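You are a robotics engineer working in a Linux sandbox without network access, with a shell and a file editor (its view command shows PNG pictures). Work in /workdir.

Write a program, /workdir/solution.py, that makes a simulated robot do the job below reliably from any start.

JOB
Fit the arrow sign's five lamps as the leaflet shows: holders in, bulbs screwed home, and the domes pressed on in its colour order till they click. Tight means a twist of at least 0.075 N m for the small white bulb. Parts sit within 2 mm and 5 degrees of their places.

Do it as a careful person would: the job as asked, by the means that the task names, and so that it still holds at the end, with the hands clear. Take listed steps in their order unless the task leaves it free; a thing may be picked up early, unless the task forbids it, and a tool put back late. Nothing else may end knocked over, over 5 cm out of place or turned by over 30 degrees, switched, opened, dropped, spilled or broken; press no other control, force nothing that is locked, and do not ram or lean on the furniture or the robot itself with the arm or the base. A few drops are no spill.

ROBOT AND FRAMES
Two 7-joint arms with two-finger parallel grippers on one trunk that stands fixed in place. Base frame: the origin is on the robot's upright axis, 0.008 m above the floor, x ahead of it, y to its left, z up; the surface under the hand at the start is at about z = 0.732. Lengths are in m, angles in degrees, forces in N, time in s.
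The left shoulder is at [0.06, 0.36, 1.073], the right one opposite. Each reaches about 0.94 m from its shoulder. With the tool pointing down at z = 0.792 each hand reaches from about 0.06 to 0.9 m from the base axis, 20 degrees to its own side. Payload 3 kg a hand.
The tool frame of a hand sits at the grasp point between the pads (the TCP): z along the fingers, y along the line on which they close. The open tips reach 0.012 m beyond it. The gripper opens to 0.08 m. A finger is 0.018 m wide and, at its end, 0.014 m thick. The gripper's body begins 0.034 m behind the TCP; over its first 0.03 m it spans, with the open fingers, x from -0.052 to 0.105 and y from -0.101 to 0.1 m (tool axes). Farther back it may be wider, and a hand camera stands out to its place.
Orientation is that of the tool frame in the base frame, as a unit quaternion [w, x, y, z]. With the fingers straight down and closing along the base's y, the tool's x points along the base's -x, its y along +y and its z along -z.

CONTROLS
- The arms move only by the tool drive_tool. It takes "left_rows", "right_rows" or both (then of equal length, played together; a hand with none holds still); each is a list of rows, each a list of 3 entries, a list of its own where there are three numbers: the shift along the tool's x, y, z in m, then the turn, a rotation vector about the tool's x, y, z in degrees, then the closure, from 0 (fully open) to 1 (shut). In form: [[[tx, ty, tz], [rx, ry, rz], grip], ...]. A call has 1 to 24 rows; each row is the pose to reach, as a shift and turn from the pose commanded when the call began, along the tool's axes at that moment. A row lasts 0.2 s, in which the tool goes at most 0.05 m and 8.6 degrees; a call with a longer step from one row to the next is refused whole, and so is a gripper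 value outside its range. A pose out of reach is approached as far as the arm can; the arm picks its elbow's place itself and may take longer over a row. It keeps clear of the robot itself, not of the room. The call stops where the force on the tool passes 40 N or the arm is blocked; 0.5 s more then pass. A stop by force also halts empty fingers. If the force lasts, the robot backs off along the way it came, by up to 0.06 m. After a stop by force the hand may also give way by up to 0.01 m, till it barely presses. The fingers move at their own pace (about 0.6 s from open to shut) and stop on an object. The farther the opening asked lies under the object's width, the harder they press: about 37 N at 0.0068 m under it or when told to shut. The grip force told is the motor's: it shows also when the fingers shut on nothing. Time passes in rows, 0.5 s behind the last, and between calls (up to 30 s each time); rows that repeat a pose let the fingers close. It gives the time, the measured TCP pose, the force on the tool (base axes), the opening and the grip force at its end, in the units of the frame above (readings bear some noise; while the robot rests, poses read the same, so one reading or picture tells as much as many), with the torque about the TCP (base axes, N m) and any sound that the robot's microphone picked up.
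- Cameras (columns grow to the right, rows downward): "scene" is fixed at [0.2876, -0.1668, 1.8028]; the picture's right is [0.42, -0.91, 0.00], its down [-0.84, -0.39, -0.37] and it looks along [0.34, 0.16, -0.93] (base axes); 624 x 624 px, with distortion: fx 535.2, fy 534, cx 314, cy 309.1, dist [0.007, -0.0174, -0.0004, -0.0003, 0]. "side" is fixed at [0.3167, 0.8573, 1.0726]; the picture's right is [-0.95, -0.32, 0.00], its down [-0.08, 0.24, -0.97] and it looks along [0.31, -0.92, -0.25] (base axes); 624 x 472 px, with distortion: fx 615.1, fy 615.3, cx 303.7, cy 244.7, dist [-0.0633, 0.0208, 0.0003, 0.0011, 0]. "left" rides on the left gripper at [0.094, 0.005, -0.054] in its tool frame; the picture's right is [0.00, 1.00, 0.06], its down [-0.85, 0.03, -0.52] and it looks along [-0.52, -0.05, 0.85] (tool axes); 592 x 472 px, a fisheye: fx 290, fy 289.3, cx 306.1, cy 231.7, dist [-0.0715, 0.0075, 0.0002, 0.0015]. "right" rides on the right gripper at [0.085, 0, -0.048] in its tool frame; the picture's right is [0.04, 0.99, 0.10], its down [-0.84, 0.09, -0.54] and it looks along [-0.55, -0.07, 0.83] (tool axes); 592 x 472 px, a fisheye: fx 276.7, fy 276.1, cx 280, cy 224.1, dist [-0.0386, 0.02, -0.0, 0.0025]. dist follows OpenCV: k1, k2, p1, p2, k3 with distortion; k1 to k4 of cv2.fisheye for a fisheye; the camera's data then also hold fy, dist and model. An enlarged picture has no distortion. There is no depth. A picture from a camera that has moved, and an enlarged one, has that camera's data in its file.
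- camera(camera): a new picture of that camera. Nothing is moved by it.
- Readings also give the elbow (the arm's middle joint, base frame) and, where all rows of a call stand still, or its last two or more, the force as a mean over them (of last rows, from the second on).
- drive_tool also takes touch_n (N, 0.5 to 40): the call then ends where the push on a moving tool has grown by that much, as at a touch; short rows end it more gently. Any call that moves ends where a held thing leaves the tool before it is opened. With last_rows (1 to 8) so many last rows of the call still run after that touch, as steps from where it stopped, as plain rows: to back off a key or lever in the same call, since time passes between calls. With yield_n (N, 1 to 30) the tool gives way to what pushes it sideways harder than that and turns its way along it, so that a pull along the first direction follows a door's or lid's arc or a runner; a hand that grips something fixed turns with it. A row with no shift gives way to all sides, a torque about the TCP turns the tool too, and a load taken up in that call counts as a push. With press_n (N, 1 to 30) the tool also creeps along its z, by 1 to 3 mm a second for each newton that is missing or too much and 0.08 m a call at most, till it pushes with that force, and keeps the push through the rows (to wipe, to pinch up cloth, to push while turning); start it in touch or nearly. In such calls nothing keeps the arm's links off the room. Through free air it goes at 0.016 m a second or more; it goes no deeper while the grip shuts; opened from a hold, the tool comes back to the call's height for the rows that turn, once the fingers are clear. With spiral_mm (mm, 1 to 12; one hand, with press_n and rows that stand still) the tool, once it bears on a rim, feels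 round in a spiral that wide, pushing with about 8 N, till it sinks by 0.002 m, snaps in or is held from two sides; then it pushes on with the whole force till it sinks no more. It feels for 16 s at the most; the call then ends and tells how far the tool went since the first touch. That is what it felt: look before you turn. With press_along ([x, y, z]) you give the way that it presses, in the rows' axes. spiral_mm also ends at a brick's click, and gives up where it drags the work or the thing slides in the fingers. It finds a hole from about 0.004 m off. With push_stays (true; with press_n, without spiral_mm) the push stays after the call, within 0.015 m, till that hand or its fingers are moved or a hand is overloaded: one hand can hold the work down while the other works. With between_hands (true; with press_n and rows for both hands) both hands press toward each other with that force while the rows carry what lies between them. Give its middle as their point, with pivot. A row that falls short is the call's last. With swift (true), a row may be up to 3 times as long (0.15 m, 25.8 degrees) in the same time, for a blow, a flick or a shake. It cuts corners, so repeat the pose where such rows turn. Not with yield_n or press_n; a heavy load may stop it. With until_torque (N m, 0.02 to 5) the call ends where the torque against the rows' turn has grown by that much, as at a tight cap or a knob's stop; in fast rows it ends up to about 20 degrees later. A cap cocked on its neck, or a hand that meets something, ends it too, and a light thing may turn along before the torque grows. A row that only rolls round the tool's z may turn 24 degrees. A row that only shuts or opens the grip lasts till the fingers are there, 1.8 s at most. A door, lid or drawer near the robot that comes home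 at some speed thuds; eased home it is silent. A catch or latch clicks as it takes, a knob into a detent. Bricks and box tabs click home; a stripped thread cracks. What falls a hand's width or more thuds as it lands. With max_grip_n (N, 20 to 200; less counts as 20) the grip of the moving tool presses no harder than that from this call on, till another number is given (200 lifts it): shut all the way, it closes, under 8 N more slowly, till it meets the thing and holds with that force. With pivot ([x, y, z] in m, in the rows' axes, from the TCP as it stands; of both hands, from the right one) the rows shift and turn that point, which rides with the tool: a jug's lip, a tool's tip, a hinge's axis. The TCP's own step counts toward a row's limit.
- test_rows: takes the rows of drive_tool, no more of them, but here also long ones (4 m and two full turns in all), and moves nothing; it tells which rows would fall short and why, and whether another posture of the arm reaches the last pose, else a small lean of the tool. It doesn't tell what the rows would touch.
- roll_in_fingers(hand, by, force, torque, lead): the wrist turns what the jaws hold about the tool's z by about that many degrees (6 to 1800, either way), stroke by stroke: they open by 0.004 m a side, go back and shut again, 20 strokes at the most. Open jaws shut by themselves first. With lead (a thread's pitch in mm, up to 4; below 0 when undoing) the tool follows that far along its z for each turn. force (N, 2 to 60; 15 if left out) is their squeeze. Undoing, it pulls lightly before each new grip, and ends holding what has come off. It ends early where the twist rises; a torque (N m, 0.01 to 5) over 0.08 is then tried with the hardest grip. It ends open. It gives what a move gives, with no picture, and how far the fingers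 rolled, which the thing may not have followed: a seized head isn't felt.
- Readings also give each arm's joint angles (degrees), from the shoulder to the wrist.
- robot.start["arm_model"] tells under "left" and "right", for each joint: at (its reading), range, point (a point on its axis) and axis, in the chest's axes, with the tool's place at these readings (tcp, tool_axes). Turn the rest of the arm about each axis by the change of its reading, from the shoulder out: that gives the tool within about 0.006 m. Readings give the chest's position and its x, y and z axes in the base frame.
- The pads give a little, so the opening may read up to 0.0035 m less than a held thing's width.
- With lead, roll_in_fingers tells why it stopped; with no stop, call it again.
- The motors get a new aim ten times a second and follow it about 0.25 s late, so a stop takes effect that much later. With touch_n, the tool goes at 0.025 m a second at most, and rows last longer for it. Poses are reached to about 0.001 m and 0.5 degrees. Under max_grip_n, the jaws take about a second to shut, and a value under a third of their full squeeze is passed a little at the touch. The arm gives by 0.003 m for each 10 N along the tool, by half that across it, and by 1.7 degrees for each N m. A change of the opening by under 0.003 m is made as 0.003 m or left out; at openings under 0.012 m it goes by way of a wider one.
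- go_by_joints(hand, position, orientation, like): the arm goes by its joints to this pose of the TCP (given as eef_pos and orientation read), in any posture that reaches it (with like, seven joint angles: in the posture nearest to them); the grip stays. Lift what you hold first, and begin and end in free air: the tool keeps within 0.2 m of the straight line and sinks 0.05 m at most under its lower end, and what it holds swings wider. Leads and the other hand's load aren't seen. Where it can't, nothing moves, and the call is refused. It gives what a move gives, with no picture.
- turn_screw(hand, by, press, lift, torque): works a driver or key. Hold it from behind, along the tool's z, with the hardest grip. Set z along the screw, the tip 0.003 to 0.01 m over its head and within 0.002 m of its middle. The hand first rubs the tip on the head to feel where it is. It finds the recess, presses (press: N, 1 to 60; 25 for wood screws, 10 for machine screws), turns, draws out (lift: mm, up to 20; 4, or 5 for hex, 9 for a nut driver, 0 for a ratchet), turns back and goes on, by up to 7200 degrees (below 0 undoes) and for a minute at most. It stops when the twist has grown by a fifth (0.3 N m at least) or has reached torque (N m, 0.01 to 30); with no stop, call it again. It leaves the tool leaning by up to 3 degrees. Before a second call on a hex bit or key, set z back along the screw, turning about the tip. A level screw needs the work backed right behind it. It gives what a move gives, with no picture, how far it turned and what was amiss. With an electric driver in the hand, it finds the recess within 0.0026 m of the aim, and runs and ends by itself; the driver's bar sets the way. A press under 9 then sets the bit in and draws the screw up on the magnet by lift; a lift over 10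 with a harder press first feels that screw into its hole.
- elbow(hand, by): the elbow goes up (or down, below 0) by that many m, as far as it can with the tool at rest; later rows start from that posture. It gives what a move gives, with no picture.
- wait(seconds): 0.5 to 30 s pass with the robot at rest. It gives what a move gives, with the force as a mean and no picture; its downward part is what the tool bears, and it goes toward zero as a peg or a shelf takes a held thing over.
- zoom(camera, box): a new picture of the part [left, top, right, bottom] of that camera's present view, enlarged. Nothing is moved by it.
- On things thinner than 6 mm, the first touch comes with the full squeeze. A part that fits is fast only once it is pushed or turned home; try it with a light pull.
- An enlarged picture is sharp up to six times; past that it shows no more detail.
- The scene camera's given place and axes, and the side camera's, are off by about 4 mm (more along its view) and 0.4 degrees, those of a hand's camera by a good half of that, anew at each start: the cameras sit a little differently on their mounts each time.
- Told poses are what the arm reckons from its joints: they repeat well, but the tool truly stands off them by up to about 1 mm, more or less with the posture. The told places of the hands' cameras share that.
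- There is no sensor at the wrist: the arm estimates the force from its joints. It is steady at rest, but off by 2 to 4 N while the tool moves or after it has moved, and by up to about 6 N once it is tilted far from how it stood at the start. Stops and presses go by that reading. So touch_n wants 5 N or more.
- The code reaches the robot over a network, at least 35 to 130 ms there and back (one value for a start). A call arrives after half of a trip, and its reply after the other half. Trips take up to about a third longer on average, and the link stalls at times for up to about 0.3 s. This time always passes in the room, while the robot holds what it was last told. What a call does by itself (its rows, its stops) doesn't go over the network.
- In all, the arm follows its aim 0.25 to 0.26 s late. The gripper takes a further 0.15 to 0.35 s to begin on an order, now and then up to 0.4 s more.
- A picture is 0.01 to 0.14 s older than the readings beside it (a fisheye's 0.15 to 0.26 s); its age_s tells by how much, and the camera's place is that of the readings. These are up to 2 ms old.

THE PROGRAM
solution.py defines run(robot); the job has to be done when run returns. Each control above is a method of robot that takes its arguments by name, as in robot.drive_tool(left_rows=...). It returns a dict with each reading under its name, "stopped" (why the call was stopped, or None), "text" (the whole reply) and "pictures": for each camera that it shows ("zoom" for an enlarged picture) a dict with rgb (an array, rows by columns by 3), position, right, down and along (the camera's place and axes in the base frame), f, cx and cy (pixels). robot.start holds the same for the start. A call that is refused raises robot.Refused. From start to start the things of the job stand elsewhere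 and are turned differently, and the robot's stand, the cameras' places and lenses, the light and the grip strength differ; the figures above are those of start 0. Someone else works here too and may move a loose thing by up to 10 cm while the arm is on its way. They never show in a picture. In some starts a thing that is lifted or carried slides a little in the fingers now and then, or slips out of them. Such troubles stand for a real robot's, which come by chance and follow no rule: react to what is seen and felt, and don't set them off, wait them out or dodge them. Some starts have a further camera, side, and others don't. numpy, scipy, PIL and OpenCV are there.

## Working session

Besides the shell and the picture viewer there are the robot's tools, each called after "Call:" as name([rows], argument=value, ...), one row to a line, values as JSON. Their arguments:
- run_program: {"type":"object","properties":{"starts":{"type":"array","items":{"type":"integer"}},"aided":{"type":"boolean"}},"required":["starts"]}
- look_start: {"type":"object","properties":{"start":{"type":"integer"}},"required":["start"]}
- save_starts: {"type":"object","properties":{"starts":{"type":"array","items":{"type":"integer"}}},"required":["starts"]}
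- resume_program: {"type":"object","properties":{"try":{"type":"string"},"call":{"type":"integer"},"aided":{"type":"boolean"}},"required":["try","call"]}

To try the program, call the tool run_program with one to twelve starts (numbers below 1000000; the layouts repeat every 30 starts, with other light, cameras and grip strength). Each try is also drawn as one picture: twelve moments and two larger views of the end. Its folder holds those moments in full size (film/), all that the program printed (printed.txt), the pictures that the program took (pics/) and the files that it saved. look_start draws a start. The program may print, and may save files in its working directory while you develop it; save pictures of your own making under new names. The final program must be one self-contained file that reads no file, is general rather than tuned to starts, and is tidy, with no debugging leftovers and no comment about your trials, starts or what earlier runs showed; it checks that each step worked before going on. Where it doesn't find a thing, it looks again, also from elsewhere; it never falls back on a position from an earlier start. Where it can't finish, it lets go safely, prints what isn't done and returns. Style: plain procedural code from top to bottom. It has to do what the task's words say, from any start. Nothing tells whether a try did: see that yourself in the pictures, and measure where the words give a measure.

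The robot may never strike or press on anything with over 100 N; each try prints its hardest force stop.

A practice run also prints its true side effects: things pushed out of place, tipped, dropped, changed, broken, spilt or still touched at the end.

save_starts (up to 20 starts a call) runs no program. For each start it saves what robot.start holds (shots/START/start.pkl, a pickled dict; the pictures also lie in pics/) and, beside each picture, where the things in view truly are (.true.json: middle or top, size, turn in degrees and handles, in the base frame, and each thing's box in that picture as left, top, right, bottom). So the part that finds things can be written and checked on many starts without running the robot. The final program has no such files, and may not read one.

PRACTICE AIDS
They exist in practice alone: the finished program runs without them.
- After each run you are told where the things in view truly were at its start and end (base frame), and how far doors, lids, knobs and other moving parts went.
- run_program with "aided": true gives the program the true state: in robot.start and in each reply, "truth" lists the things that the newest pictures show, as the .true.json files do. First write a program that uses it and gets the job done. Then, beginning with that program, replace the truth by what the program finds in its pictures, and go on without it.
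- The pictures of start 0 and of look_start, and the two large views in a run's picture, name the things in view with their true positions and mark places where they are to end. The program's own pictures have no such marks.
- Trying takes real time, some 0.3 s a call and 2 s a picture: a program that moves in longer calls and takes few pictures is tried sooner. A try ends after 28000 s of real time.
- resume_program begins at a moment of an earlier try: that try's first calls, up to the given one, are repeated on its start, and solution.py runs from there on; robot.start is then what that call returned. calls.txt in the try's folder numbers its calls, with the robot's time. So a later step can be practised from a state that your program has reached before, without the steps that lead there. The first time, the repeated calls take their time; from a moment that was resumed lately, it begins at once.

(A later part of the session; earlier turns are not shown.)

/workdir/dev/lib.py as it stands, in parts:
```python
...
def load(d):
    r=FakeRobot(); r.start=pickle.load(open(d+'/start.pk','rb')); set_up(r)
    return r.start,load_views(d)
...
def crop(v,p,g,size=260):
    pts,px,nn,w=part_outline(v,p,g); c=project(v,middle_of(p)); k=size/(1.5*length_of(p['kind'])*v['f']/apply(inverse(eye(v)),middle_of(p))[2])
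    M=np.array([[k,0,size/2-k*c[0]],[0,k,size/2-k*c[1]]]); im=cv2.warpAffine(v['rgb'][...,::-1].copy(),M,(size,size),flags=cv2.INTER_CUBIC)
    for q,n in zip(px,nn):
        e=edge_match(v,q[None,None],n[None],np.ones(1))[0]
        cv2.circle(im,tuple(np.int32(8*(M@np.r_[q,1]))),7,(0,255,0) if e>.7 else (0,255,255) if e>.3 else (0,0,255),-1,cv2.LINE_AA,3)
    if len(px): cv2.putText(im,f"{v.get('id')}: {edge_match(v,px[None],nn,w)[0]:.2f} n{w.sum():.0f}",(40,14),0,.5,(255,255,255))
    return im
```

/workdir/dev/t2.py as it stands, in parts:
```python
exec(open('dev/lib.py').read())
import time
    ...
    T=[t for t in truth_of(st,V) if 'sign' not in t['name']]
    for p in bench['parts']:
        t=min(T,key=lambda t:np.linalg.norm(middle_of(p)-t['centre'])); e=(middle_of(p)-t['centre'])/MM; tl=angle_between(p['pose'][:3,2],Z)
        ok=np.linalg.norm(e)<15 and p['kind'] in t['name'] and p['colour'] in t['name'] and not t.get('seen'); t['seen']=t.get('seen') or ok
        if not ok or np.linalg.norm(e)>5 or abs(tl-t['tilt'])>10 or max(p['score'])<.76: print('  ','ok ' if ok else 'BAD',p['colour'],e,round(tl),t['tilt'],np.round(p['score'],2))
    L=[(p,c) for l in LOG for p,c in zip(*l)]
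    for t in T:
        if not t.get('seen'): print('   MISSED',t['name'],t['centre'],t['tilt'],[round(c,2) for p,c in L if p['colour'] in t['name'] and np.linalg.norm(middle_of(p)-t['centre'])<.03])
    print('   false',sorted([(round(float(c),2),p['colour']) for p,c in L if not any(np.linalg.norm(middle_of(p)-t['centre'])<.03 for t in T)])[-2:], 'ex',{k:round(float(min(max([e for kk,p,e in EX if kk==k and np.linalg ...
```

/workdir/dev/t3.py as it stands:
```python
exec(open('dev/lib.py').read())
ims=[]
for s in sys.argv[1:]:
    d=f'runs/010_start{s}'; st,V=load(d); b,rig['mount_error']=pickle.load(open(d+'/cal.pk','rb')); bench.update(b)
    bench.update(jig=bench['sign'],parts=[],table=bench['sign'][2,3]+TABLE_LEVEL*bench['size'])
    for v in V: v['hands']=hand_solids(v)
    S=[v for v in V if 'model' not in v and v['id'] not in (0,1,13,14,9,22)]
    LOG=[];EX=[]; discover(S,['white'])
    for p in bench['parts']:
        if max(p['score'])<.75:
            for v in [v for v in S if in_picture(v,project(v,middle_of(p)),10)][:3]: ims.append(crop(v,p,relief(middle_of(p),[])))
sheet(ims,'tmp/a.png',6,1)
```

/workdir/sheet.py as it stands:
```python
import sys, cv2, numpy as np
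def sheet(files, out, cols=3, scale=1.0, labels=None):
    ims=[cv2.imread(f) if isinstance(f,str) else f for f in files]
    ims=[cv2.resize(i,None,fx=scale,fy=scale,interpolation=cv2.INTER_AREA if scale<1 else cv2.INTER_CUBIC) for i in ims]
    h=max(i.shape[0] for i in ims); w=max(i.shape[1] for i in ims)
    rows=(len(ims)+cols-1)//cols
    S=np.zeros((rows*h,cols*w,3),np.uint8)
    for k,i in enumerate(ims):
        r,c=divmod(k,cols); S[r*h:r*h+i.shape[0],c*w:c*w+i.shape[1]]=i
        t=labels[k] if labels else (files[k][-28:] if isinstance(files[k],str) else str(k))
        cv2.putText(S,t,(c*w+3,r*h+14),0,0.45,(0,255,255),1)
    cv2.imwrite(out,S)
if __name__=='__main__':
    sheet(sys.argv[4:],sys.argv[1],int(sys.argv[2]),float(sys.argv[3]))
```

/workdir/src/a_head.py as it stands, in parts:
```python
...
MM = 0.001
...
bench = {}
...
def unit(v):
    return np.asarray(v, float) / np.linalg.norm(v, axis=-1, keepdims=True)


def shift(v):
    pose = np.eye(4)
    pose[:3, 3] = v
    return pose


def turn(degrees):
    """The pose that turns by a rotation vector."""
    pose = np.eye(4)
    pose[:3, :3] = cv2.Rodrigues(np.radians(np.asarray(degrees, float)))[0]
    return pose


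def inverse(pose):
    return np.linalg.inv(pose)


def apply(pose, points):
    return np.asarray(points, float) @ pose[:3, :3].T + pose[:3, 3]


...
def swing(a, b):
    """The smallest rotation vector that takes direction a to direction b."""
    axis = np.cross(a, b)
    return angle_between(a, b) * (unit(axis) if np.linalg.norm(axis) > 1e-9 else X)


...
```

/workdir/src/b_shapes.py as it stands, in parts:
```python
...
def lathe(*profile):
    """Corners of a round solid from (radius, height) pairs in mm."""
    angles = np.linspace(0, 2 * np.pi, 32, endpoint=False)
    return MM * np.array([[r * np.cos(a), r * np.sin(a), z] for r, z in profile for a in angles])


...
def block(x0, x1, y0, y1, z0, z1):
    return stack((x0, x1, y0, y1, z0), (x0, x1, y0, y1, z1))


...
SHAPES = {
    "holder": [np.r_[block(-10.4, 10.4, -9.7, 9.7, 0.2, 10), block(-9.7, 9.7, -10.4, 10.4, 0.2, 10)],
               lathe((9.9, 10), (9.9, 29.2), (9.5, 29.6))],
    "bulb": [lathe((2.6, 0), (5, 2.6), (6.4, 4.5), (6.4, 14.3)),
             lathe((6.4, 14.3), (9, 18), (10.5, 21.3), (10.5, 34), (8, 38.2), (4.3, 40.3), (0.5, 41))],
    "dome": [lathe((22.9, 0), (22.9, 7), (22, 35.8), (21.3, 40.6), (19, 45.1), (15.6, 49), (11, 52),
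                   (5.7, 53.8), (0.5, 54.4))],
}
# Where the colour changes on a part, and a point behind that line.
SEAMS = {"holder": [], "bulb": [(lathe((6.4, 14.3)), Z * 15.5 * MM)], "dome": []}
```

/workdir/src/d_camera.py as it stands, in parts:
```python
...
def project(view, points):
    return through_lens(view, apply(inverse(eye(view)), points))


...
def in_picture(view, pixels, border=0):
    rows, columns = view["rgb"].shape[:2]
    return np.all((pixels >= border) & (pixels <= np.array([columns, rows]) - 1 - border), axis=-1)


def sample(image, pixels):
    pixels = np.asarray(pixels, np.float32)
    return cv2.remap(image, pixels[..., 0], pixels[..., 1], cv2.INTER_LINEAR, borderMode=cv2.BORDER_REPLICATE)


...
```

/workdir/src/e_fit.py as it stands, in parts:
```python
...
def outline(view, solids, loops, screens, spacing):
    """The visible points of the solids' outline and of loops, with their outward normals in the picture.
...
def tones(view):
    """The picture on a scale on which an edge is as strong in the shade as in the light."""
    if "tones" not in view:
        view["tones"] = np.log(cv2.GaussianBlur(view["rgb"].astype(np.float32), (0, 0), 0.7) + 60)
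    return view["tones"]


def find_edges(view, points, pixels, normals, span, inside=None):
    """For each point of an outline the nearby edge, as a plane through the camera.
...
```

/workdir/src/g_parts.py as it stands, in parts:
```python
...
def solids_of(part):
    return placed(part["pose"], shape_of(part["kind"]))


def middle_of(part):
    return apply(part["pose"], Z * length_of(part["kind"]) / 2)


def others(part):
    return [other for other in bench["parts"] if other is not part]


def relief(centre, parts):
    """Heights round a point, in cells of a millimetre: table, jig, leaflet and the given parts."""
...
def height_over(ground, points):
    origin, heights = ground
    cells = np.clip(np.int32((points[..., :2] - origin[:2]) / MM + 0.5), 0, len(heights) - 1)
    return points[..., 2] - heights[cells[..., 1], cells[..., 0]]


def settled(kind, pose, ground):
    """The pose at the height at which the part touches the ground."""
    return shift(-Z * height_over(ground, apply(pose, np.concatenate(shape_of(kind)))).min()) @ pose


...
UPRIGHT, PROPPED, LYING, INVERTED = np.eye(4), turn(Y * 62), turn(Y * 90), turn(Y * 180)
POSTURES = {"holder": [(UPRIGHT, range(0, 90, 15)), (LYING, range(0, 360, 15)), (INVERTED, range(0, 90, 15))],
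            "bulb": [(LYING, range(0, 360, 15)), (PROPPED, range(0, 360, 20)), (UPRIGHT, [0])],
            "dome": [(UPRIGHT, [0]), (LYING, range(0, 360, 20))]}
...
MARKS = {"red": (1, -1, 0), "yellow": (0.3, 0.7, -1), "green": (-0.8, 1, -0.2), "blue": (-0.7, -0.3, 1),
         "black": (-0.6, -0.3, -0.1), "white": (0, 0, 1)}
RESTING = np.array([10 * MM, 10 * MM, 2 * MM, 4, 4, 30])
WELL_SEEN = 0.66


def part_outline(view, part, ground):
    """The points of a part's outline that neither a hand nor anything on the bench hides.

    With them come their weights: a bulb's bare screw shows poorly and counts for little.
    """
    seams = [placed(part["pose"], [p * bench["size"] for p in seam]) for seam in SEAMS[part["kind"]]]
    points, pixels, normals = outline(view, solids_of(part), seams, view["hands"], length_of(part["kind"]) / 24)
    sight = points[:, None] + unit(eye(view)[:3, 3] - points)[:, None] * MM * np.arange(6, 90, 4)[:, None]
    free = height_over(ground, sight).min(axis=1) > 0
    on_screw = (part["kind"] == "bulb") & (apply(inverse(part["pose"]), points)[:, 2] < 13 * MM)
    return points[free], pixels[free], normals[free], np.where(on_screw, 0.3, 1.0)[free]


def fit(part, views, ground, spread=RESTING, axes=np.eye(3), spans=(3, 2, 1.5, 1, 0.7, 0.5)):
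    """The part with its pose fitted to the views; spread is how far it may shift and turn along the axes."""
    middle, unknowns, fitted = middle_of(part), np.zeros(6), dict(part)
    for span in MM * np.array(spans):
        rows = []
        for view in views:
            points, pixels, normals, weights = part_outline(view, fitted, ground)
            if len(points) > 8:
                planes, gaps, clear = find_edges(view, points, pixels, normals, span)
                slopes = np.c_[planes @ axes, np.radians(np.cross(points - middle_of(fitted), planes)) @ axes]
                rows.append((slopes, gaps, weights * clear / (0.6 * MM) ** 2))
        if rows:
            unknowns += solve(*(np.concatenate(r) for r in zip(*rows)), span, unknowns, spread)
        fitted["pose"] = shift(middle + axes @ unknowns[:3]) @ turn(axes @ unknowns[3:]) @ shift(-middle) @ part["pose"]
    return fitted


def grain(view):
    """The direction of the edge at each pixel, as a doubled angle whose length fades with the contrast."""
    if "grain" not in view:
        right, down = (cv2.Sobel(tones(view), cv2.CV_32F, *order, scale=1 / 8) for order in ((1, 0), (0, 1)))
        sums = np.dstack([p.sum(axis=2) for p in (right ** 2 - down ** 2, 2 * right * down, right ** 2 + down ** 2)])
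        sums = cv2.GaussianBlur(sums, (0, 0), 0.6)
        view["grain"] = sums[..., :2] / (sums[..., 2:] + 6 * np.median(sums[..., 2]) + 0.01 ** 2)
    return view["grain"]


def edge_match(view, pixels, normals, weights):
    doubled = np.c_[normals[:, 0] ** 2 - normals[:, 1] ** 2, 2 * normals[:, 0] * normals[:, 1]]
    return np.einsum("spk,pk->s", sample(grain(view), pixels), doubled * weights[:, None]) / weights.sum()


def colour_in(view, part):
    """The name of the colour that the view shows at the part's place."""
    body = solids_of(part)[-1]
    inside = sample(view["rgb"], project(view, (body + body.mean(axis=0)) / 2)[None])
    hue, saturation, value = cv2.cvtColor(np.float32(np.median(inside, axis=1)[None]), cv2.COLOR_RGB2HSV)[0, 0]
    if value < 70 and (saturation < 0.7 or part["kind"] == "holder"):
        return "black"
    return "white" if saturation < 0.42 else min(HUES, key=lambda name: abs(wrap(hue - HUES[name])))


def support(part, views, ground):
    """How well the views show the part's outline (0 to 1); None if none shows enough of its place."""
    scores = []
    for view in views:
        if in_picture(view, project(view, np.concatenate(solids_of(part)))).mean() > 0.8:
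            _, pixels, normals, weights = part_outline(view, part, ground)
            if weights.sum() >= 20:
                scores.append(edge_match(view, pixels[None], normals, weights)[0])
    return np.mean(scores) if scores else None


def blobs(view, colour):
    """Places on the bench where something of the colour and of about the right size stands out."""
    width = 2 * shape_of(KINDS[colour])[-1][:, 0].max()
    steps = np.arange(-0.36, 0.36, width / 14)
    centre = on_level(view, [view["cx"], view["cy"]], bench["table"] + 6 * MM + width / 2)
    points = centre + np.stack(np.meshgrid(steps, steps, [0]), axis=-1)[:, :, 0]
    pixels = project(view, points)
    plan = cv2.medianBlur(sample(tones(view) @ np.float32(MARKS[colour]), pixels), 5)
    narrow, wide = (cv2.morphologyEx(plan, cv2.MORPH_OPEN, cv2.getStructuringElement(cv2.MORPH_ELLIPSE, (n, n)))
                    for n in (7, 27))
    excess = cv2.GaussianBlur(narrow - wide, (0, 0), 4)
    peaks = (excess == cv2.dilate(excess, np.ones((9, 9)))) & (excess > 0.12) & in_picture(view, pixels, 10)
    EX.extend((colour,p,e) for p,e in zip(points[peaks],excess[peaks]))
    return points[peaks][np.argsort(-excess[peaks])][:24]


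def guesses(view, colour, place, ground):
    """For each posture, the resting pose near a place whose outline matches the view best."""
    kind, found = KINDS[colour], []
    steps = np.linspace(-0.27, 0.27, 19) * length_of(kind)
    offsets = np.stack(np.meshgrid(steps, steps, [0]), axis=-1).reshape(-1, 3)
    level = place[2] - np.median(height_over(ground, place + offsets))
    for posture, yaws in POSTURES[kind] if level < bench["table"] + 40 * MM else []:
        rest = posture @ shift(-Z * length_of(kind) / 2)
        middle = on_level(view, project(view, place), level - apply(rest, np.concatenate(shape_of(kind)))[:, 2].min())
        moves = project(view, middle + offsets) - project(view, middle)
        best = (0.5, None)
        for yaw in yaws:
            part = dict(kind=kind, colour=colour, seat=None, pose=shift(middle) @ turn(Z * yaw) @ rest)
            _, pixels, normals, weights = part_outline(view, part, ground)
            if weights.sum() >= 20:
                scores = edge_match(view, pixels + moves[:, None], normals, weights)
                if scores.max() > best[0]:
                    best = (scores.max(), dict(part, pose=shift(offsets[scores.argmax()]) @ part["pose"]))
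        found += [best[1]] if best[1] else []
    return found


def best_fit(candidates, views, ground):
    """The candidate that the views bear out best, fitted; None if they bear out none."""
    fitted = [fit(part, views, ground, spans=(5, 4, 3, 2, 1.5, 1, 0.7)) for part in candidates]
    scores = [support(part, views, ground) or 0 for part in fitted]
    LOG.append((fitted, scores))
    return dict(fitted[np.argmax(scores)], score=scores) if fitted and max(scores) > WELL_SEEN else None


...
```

View /workdir/tmp/a.png

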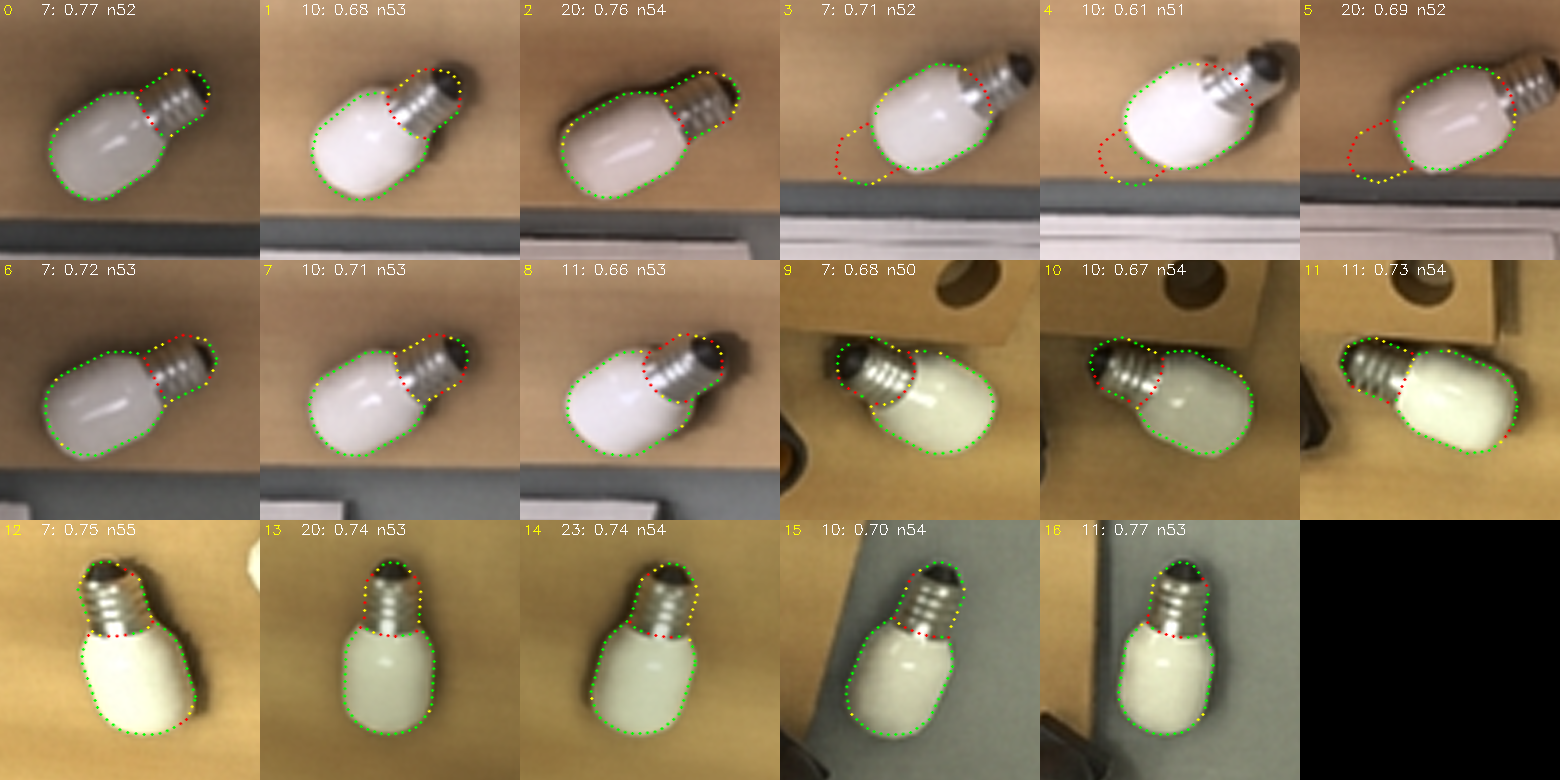

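```bash
cd /workdir && python3 - <<'E'
s=open('src/b_shapes.py').read()
s=s.replace('''[lathe((2.6, 0), (5, 2.6), (6.4, 4.5), (6.4, 14.3)),
             lathe((6.4, 14.3), (9, 18), (10.5, 21.3), (10.5, 34), (8, 38.2), (4.3, 40.3), (0.5, 41))]''','''[lathe((2.6, 0), (4.8, 2.6), (6.3, 4.8), (6.3, 15.3)),
             lathe((6.6, 15.3), (8.7, 18), (10.5, 21.5), (10.5, 34), (8, 38.2), (4.3, 40.3), (0.5, 41))]''')
s=s.replace('[(lathe((6.4, 14.3)), Z * 15.5 * MM)]','[(lathe((6.6, 15.3)), Z * 16.5 * MM), (lathe((4.8, 2.6)), Z * 6 * MM)]')
open('src/b_shapes.py','w').write(s)
s=open('src/g_parts.py').read()
s=s.replace('''"bulb": [(LYING, range(0, 360, 15)), (PROPPED, range(0, 360, 20)), (UPRIGHT, [0])]''','''"bulb": [(LYING, range(0, 180, 15)), (LYING, range(180, 360, 15)), (PROPPED, range(0, 360, 20)),
                     (UPRIGHT, [0])]''')
s=s.replace('''(apply(inverse(part["pose"]), points)[:, 2] < 13 * MM)''','''(apply(inverse(part["pose"]), points)[:, 2] < 14 * MM)''').replace("0.3, 1.0)[free]","0.4, 1.0)[free]")
s=s.replace('''(body + body.mean(axis=0)) / 2)''','''0.75 * body + 0.25 * body.mean(axis=0))''').replace('''    if value < 70 and (saturation < 0.7 or part["kind"] == "holder"):''','''    if value < 0.55 * np.median(view["rgb"][::8, ::8].max(axis=2)) and part["kind"] != "dome":''')
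s=s.replace('''def best_fit(candidates, views, ground):
    """The candidate that the views bear out best, fitted; None if they bear out none."""
    fitted = [fit(part, views, ground, spans=(5, 4, 3, 2, 1.5, 1, 0.7)) for part in candidates]
''','''def fit_resting(part, views, ground):
    """Fit a loose part; on even ground it can only stand or lie level."""
    part = fit(part, views, ground, spans=(5, 4, 3, 2, 1.5, 1))
    corners = np.concatenate(solids_of(part))
    if np.ptp(corners[:, 2] - height_over(ground, corners)) > MM:
        return fit(part, views, ground, spans=(1, 0.7, 0.5))
    upward = max(np.r_[part["pose"][:3, :3].T, -part["pose"][:3, :3].T], key=lambda axis: axis[2])
    middle = middle_of(part)
    level = settled(part["kind"], shift(middle) @ turn(swing(upward, Z)) @ shift(-middle) @ part["pose"], ground)
    return fit(dict(part, pose=level), views, ground, LEVEL)


def best_fit(candidates, views, ground):
    """The candidate that the views bear out best, fitted; None if they bear out none."""
    fitted = [fit_resting(part, views, ground) for part in candidates]
''').replace('''WELL_SEEN =''','''LEVEL = np.array([10 * MM, 10 * MM, 0.5 * MM, 0.05, 0.05, 30])
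WELL_SEEN =''')
s=s.replace("(excess > 0.12)","(excess > (0.1 if colour == \"white\" else 0.22))")
open('src/g_parts.py','w').write(s)
s=open('dev/t2.py').read()
s+='''    R=[]
    for p in bench['parts']:
        g=relief(middle_of(p),others(p))
        for v in [v for v in S if in_picture(v,project(v,middle_of(p)),40)]:
            pts,px,nn,w=part_outline(v,p,g)
            if len(pts)<20: continue
            pl,gp,c=find_edges(v,pts,px,nn,1.2*MM); loc=apply(inverse(p['pose']),pts)/bench['size']/MM; n=pl@p['pose'][:3,:3]
            R+=[(p['kind'],l[2],np.hypot(*l[:2]),m[:2]@unit(l[:2]),m[2],x/MM) for l,m,x,cc in zip(loc,n,gp,c) if cc>.7]
    pickle.dump(R,open(f'tmp/R{s}.pk','wb'))
'''
open('dev/t2.py','w').write(s)
E
python3 dev/t2.py 5 30 1 2 11 & python3 dev/t2.py 13 14 19 25 28 > tmp/o2.txt; wait; cat tmp/o2.txt
cat > dev/prof.py <<'E'
import pickle,glob,numpy as np
R=sum((pickle.load(open(f,'rb')) for f in glob.glob('tmp/R*.pk')),[])
for k,edges in (('bulb',[-1,1,2.55,2.65,5,10,15.25,15.35,17,19,21,23,28,33,35,37,39,40,42]),('holder',[-1,.3,9.9,10.1,20,29,30]),('dome',[-1,.1,7,20,35,40,45,49,52,55])):
    A=np.array([r[1:] for r in R if r[0]==k]); print(k)
    for a,b in zip(edges,edges[1:]):
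        m=A[(A[:,0]>=a)&(A[:,0]<b)]
        if len(m)>5:
            sg=np.sign(m[:,3]) if b-a<.15 else np.sign(m[:,2]*m[:,1]+m[:,3]*(m[:,0]-20)*.5)
            print(f'  {a}-{b} n{len(m)} {np.median(m[:,4]*sg):.2f}',end=';')
    print()
E
python3 dev/prof.py
```

```text
start 5 15 391 31.5
   ok  green [ 0.19 -1.82 -4.97] 13 13 [0.88 0.54]
   ok  white [ 0.12  0.16 -0.79] 90 90 [0.74 0.56 0.75 0.23]
   ok  white [-0.   -0.47 -0.59] 90 90 [0.65 0.75 0.65 0.35]
   false [(0.31, 'blue'), (0.43, 'blue')] ex {'red': 0.81, 'yellow': 0.52, 'green': 0.42, 'blue': 0.83, 'black': 0.46, 'white': 0.37}
start 30 15 408 33.5
   false [(0.46, 'green'), (0.47, 'black')] ex {'red': 0.54, 'yellow': 0.52, 'green': 0.45, 'blue': 0.81, 'black': 0.61, 'white': 0.38}
start 1 15 451 33.7
   ok  black [-1.07  2.23 -0.11] 90 91 [0.66]
   ok  white [-0.33  0.47  0.6 ] 90 90 [0.71 0.55 0.56 0.19]
   ok  white [-0.12  0.02  0.24] 90 90 [0.75 0.53 0.75 0.1 ]
   ok  white [-0.57  0.13  0.15] 90 90 [0.73 0.73 0.73 0.44]
   false [(0.43, 'black'), (0.44, 'black')] ex {'red': 0.72, 'yellow': 0.64, 'green': 0.51, 'blue': 0.92, 'black': 0.54, 'white': 0.46}
start 2 15 419 31.9
   ok  white [-0.73  1.08 -0.25] 90 90 [0.75 0.59 0.59 0.29]
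   false [(0.45, 'black'), (0.66, 'white')] ex {'red': 0.63, 'yellow': 0.46, 'green': 0.5, 'blue': 0.86, 'black': 0.47, 'white': 0.33}
start 11 15 452 37.9
   ok  white [-0.31  0.1  -0.19] 90 90 [0.65 0.75 0.75 0.26]
   ok  white [-0.69 -0.21 -0.25] 90 90 [0.64 0.74 0.64 0.31]
   ok  white [-0.91  0.52 -0.04] 90 90 [0.63 0.7  0.7  0.25]
   ok  white [-1.86  0.01  0.55] 90 77 [0.78 0.7  0.78 0.57]
   false [(0.52, 'blue'), (0.52, 'blue')] ex {'red': 0.59, 'yellow': 0.67, 'green': 0.45, 'blue': 0.95, 'black': 0.56, 'white': 0.49}
start 13 15 417 33.2
   false [(0.46, 'black'), (0.46, 'blue')] ex {'red': 0.77, 'yellow': 0.67, 'green': 0.52, 'blue': 1.0, 'black': 0.72, 'white': 0.33}
start 14 15 435 32.5
   ok  white [-0.71 -0.1  -0.46] 90 90 [0.75 0.58 0.75 0.21]
   ok  white [ 0.39  0.48 -3.04] 101 105 [0.76 0.55 0.67 0.24]
   false [(0.39, 'blue'), (0.62, 'black')] ex {'red': 0.66, 'yellow': 0.38, 'green': 0.51, 'blue': 0.86, 'black': 0.34, 'white': 0.53}
start 19 15 405 30.5
   ok  white [-0.71 -0.23  0.26] 90 90 [0.75 0.37 0.36 0.32]
   false [(0.45, 'blue'), (0.45, 'blue')] ex {'red': 0.65, 'yellow': 0.56, 'green': 0.48, 'blue': 0.8, 'black': 0.37, 'white': 0.48}
start 25 15 421 33.4
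   ok  white [ 0.39  0.31 -0.83] 90 90 [0.59 0.71 0.69 0.25]
   ok  white [ 1.37 -1.12 -1.8 ] 69 90 [0.81 0.65 0.82 0.42]
   ok  white [ 0.59  0.45 -0.9 ] 90 90 [0.67 0.57 0.57 0.21]
   false [(0.44, 'green'), (0.52, 'black')] ex {'red': 0.64, 'yellow': 0.64, 'green': 0.5, 'blue': 0.86, 'black': 0.63, 'white': 0.51}
start 28 15 386 28.0
   ok  white [-0.39  0.76 -0.4 ] 90 90 [0.64 0.74 0.69 0.37]
   ok  white [-0.41 -0.51 -0.81] 90 90 [0.75 0.65 0.67 0.36]
   ok  white [-0.6   0.92 -0.14] 89 90 [0.69 0.57 0.63]
   false [(0.4, 'blue'), (0.49, 'green')] ex {'red': 0.67, 'yellow': 0.52, 'green': 0.46, 'blue': 0.91, 'black': 0.51, 'white': 0.35}
bulb
  -1-1 n527 -0.21;  1-2.55 n244 -0.08;  2.55-2.65 n688 0.19;  2.65-5 n477 -0.10;  5-10 n656 -0.09;  10-15.25 n527 -0.08;  15.25-15.35 n975 -0.13;  15.35-17 n202 0.10;  17-19 n350 0.07;  19-21 n288 0.06;  21-23 n448 -0.11;  23-28 n670 -0.03;  28-33 n666 -0.03;  33-35 n484 -0.17;  35-37 n310 0.19;  37-39 n685 0.03;  39-40 n196 0.25;  40-42 n500 0.05;
holder
  -1-0.3 n4324 -0.36;  0.3-9.9 n1002 -0.40;  9.9-10.1 n1426 -0.38;  10.1-20 n146 -0.09;  20-29 n620 -0.09;  29-30 n3390 -0.26;
dome
  -1-0.1 n3223 -0.13;  0.1-7 n385 -0.13;  7-20 n691 -0.21;  20-35 n659 -0.52;  35-40 n931 -0.60;  40-45 n2206 -0.80;  45-49 n766 -0.42;  49-52 n26 -0.19;
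```

```bash
cd /workdir && python3 - <<'E'
s=open('src/b_shapes.py').read()
s=s.replace('''lathe((22.9, 0), (22.9, 7), (22, 35.8), (21.3, 40.6), (19, 45.1), (15.6, 49), (11, 52),
                   (5.7, 53.8), (0.5, 54.4))''','''lathe((22.8, 0), (22.8, 7), (21.4, 35), (20, 41.3), (17.8, 45.5), (15, 48.9), (11, 51.8),
                   (5.7, 53.8), (0.5, 54.4))''')
s=s.replace("np.r_[block(-10.4, 10.4, -9.7, 9.7, 0.2, 10), block(-9.7, 9.7, -10.4, 10.4, 0.2, 10)]","np.r_[block(-10.3, 10.3, -9.4, 9.4, 0.3, 9.7), block(-9.4, 9.4, -10.3, 10.3, 0.3, 9.7)]").replace("lathe((9.9, 10), (9.9, 29.2), (9.5, 29.6))","lathe((9.9, 9.7), (9.9, 28.9), (9.3, 29.6))")
s=s.replace("(10.5, 34), (8, 38.2), (4.3, 40.3)","(10.5, 33.6), (8.3, 38), (4.5, 40.4)")
open('src/b_shapes.py','w').write(s)
s=open('src/g_parts.py').read()
s=s.replace("With them come their weights: a bulb's bare screw shows poorly and counts for little.","Those on a bulb's screw are marked: it shows by its glints more than by its outline.")
s=s.replace("[:, 2] < 14 * MM)","[:, 2] < 15.4 * MM * bench[\"size\"])").replace("np.where(on_screw, 0.4, 1.0)[free]","on_screw[free]")
s=s.replace("points, pixels, normals, weights = part_outline","points, pixels, normals, on_screw = part_outline").replace("weights * clear /","np.where(on_screw, 0.4, 1) * clear /")
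s=s.replace("def edge_match(view, pixels, normals, weights):","def edge_match(view, pixels, normals, on_screw):").replace('''    return np.einsum("spk,pk->s", sample(grain(view), pixels), doubled * weights[:, None]) / weights.sum()''','''    found = sample(grain(view), pixels)
    return np.where(on_screw, np.linalg.norm(found, axis=2), np.sum(found * doubled, axis=2)).mean(axis=1)''')
s=s.replace("normals, weights = part_outline","normals, on_screw = part_outline").replace("weights.sum() >= 20","len(pixels) >= 24").replace("normals, weights)","normals, on_screw)")
open('src/g_parts.py','w').write(s)
s=open('dev/lib.py').read()
s=s.replace("for q,n in zip(px,nn):","for q,n,ww in zip(px,nn,w):").replace("np.ones(1))[0]","ww[None])[0]").replace("n{w.sum():.0f}","n{len(w)}")
open('dev/lib.py','w').write(s)
E
sed -i 's/<.76: print/<.8 or (p["kind"]=="bulb" and t["tilt"]>5 and len(p["score"])>1 and abs(p["score"][0]-p["score"][1])<.12): print/' dev/t2.py
python3 dev/t2.py 5 30 1 2 11 | cut -c1-90 & python3 dev/t2.py 13 14 19 25 28 | cut -c1-90 > tmp/o2.txt; wait; cat tmp/o2.txt; python3 dev/prof.py
```

```text
start 5 15 392 68.8
   ok  white [-0.78 -0.11 -0.79] 90 90 [0.74 0.74 0.86 0.39]
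   ok  white [ 0.15  0.18 -0.78] 90 90 [0.85 0.85 0.85 0.46]
   ok  white [ 0.11 -0.64 -0.59] 90 90 [0.71 0.83 0.83 0.52]
   ok  white [ 0.73 -0.4  -0.83] 90 90 [0.84 0.84 0.84 0.29]
   false [(0.63, 'white'), (0.65, 'white')] ex {'red': 0.81, 'yellow': 0.52, 'green': 0.44
start 30 15 408 64.0
   ok  white [0.03 0.29 0.24] 90 90 [0.84 0.84 0.84 0.25]
   ok  white [ 0.32 -0.62 -0.22] 90 90 [0.86 0.86 0.86 0.53]
   ok  white [ 0.18 -1.28 -0.31] 90 90 [0.89 0.78 0.89 0.48]
   false [(0.59, 'white'), (0.67, 'white')] ex {'red': 0.54, 'yellow': 0.52, 'green': 0.45
start 1 15 444 72.4
   ok  black [-0.92  2.16 -0.28] 90 91 [0.68]
   ok  white [-0.74 -0.72 -1.56] 68 90 [0.7  0.85 0.88 0.63]
   ok  white [-0.11 -0.24 -0.1 ] 90 90 [0.85 0.85 0.85 0.29]
   ok  white [-0.66  0.15  0.12] 90 90 [0.83 0.83 0.83 0.57]
   false [(0.56, 'white'), (0.72, 'white')] ex {'red': 0.73, 'yellow': 0.62, 'green': 0.52
start 2 15 415 65.0
   ok  white [-1.94  0.74 -0.52] 90 90 [0.71 0.82 0.83 0.65]
   ok  white [-1.38 -0.23 -0.32] 90 90 [0.84 0.75 0.84 0.46]
   ok  white [-3.63  1.86 -0.24] 63 58 [0.73 0.78 0.82 0.74]
   false [(0.59, 'white'), (0.61, 'white')] ex {'red': 0.63, 'yellow': 0.47, 'green': 0.52
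start 11 16 454 89.0
   ok  white [-0.37  0.15 -0.18] 90 90 [0.73 0.85 0.85 0.47]
   ok  white [-0.29 -0.42 -0.3 ] 90 90 [0.73 0.83 0.83 0.48]
   ok  white [-0.73  0.73 -0.09] 90 90 [0.72 0.82 0.82 0.47]
   ok  white [-1.88 -0.03  0.5 ] 90 77 [0.88 0.63 0.88 0.65]
   BAD white [ 234.56 -137.96  -13.41] 90 0 [0.69 0.   0.74 0.  ]
   false [(0.71, 'white'), (0.74, 'white')] ex {'red': 0.6, 'yellow': 0.69, 'green': 0.46,
start 13 15 415 72.0
   ok  white [-1.76  1.25  0.66] 90 90 [0.78 0.86 0.85 0.2 ]
   ok  white [-0.8  -0.32 -3.23] 73 89 [0.74 0.87 0.89 0.52]
   false [(0.67, 'white'), (0.75, 'white')] ex {'red': 0.77, 'yellow': 0.69, 'green': 0.52
start 14 15 434 67.8
   ok  white [-0.88 -0.39 -0.34] 90 90 [0.86 0.78 0.86 0.22]
   ok  white [-0.37  0.31 -1.73] 70 90 [0.85 0.73 0.86 0.47]
   ok  white [ 1.62  0.06 -5.72] 65 105 [0.85 0.51 0.88 0.43]
   false [(0.66, 'white'), (0.69, 'white')] ex {'red': 0.65, 'yellow': 0.38, 'green': 0.51
start 19 16 407 62.0
   ok  black [-0.6  -0.17 -0.67] 0 0 [0.8  0.44 0.55]
   ok  white [ 0.55  0.86 -0.53] 90 90 [0.86 0.86 0.83 0.5 ]
   ok  white [-0.16  0.55 -0.13] 90 90 [0.87 0.87 0.87 0.42]
   BAD white [ 315.71 -338.28  -15.49] 0 0 [0.   0.   0.59 0.66]
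   false [(0.67, 'white'), (0.71, 'white')] ex {'red': 0.66, 'yellow': 0.57, 'green': 0.48
start 25 15 420 72.8
   ok  white [ 1.36 -1.29 -1.58] 69 90 [0.89 0.72 0.89 0.58]
   ok  white [-1.46 -0.69  0.76] 60 67 [0.77 0.82 0.9  0.67]
   false [(0.65, 'white'), (0.65, 'white')] ex {'red': 0.63, 'yellow': 0.65, 'green': 0.49
start 28 15 390 58.9
   ok  black [-0.39 -0.21  1.84] 3 0 [0.8  0.58 0.48]
   ok  white [ 0.21  0.85 -0.42] 90 90 [0.79 0.81 0.82 0.53]
   ok  white [-0.24 -0.24 -0.46] 90 90 [0.83 0.75 0.8  0.47]
   ok  white [ 0.54  1.64 -2.79] 67 90 [0.79 0.65 0.79]
   false [(0.65, 'white'), (0.66, 'white')] ex {'red': 0.66, 'yellow': 0.52, 'green': 0.48
bulb
  -1-1 n496 -0.21;  1-2.55 n229 -0.05;  2.55-2.65 n662 0.07;  2.65-5 n493 -0.12;  5-10 n634 -0.12;  10-15.25 n501 -0.11;  15.25-15.35 n979 -0.13;  15.35-17 n174 0.10;  17-19 n349 0.06;  19-21 n289 0.09;  21-23 n455 -0.09;  23-28 n673 -0.03;  28-33 n654 -0.05;  33-35 n460 -0.10;  35-37 n297 0.20;  37-39 n713 0.01;  39-40 n184 0.17;  40-42 n539 -0.02;
holder
  -1-0.3 n1829 -0.31;  0.3-9.9 n4682 -0.27;  10.1-20 n177 -0.09;  20-29 n3864 -0.13;  29-30 n186 -0.18;
dome
  -1-0.1 n3248 -0.06;  0.1-7 n395 -0.10;  7-20 n788 -0.07;  20-35 n1155 -0.06;  35-40 n782 -0.01;  40-45 n1683 -0.07;  45-49 n702 0.03;
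```

```bash
cd /workdir && python3 - <<'E'
s=open('src/g_parts.py').read()
s=s.replace("Those on a bulb's screw are marked: it shows by its glints more than by its outline.","With them come their weights: a bulb's bare screw shows poorly and counts for less.")
s=s.replace("on_screw[free]","np.where(on_screw, 0.4, 1.0)[free]")
s=s.replace("points, pixels, normals, on_screw = part_outline","points, pixels, normals, weights = part_outline").replace("np.where(on_screw, 0.4, 1) * clear /","weights * clear /")
s=s.replace("def edge_match(view, pixels, normals, on_screw):","def edge_match(view, pixels, normals, weights):").replace('''    found = sample(grain(view), pixels)
    return np.where(on_screw, np.linalg.norm(found, axis=2), np.sum(found * doubled, axis=2)).mean(axis=1)''','''    return np.einsum("spk,pk->s", sample(grain(view), pixels), doubled * weights[:, None]) / weights.sum()''')
s=s.replace("normals, on_screw = part_outline","normals, weights = part_outline").replace("normals, on_screw)","normals, weights)")
open('src/g_parts.py','w').write(s)
s=open('dev/t3.py').read()
s=s.replace("['white']","['black']").replace("<.75","<.84")
open('dev/t3.py','w').write(s)
E
python3 dev/t3.py 1 14
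```

```text
(no output)
```

View /workdir/tmp/a.png

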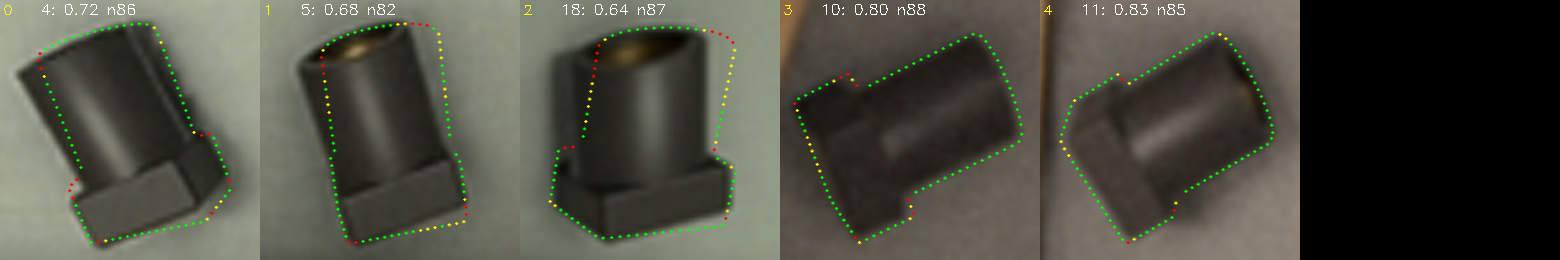

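```bash
cd /workdir && python3 - <<'E'
s=open('src/g_parts.py').read()
a=s.index("def grain"); b=s.index("def colour_in")
s=s[:a]+'''def edge_match(view, colour, pixels, normals, weights):
    """For each set of pixels, how well the view has edges there that lie across the normals."""
    if (colour, "slope") not in view:
        slope = np.dstack([cv2.Sobel(mark(view, colour), cv2.CV_32F, *order, scale=-1 / 8) for order in ((1, 0), (0, 1))])
        energy = np.sum(slope ** 2, axis=2, keepdims=True)
        faint = 0.005 if colour == "white" else 0.015
        view[colour, "slope"] = slope / np.sqrt(energy + 6 * np.median(energy) + faint ** 2)
    slope = sample(view[colour, "slope"], pixels)
    falling, skew = np.sum(slope * normals, axis=2), np.sum(slope * normals[:, ::-1] * [1, -1], axis=2)
    falling = falling if colour == "white" else np.maximum(falling, 0)
    return np.maximum(falling ** 2 - skew ** 2, -0.3) @ weights / weights.sum()


'''+s[b:]
s=s.replace('''def part_outline(''','''def mark(view, colour):
    if colour not in view:
        view[colour] = tones(view) @ np.float32(MARKS[colour])
    return view[colour]


def part_outline(''')
s=s.replace('''                planes, gaps, clear = find_edges(view, points, pixels, normals, span)
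''','''                inside = None if part["colour"] == "white" else mark(view, part["colour"])
                planes, gaps, clear = find_edges(view, points, pixels, normals, span, inside)
''')
s=s.replace("edge_match(view, pixels[None]","edge_match(view, part[\"colour\"], pixels[None]").replace("edge_match(view, pixels + moves","edge_match(view, colour, pixels + moves")
open('src/g_parts.py','w').write(s)
s=open('dev/lib.py').read()
s=s.replace("edge_match(v,","edge_match(v,p['colour'],").replace("ww[None]","np.ones(1)")
open('dev/lib.py','w').write(s)
E
sed -i 's/<.8 or (p\["kind"\].*): print/<.73: print/' dev/t2.py
python3 dev/t2.py 5 30 1 2 11 | cut -c1-70 & python3 dev/t2.py 13 14 19 25 28 | cut -c1-70 > tmp/o2.txt; wait; cat tmp/o2.txt; python3 dev/t3.py 1 14
```

```text
start 5 15 392 40.1
   false [(0.28, 'white'), (0.31, 'black')] ex {'red': 0.81, 'yellow':
start 30 15 408 37.6
   false [(0.46, 'white'), (0.47, 'black')] ex {'red': 0.54, 'yellow':
start 1 15 444 35.9
   false [(0.38, 'black'), (0.52, 'white')] ex {'red': 0.73, 'yellow':
start 2 15 415 36.8
   false [(0.32, 'black'), (0.38, 'black')] ex {'red': 0.63, 'yellow':
start 11 15 454 43.6
   ok  white [-1.88 -0.03  0.5 ] 90 77 [0.8  0.73 0.8  0.44]
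   false [(0.41, 'black'), (0.41, 'black')] ex {'red': 0.6, 'yellow': 
start 13 15 415 41.5
   false [(0.34, 'black'), (0.35, 'black')] ex {'red': 0.77, 'yellow':
start 14 15 434 37.6
   ok  white [ 1.61  0.08 -5.67] 64 105 [0.83 0.59 0.83 0.32]
   false [(0.44, 'black'), (0.47, 'black')] ex {'red': 0.65, 'yellow':
start 19 13 412 34.4
   ok  black [-0.2   0.27 -0.54] 0 0 [0.68 0.33 0.33]
   MISSED black lamp holder [0.353, 0.244, 0.755] 0 [np.float64(0.53),
   MISSED black lamp holder [0.458, 0.224, 0.755] 0 [np.float64(0.61)]
   false [(0.39, 'black'), (0.39, 'black')] ex {'red': 0.66, 'yellow':
start 25 15 420 38.8
   ok  white [ 1.36 -1.29 -1.58] 69 90 [0.85 0.69 0.85 0.4 ]
   false [(0.37, 'black'), (0.37, 'black')] ex {'red': 0.63, 'yellow':
start 28 15 390 33.2
   false [(0.35, 'white'), (0.38, 'white')] ex {'red': 0.66, 'yellow':
```

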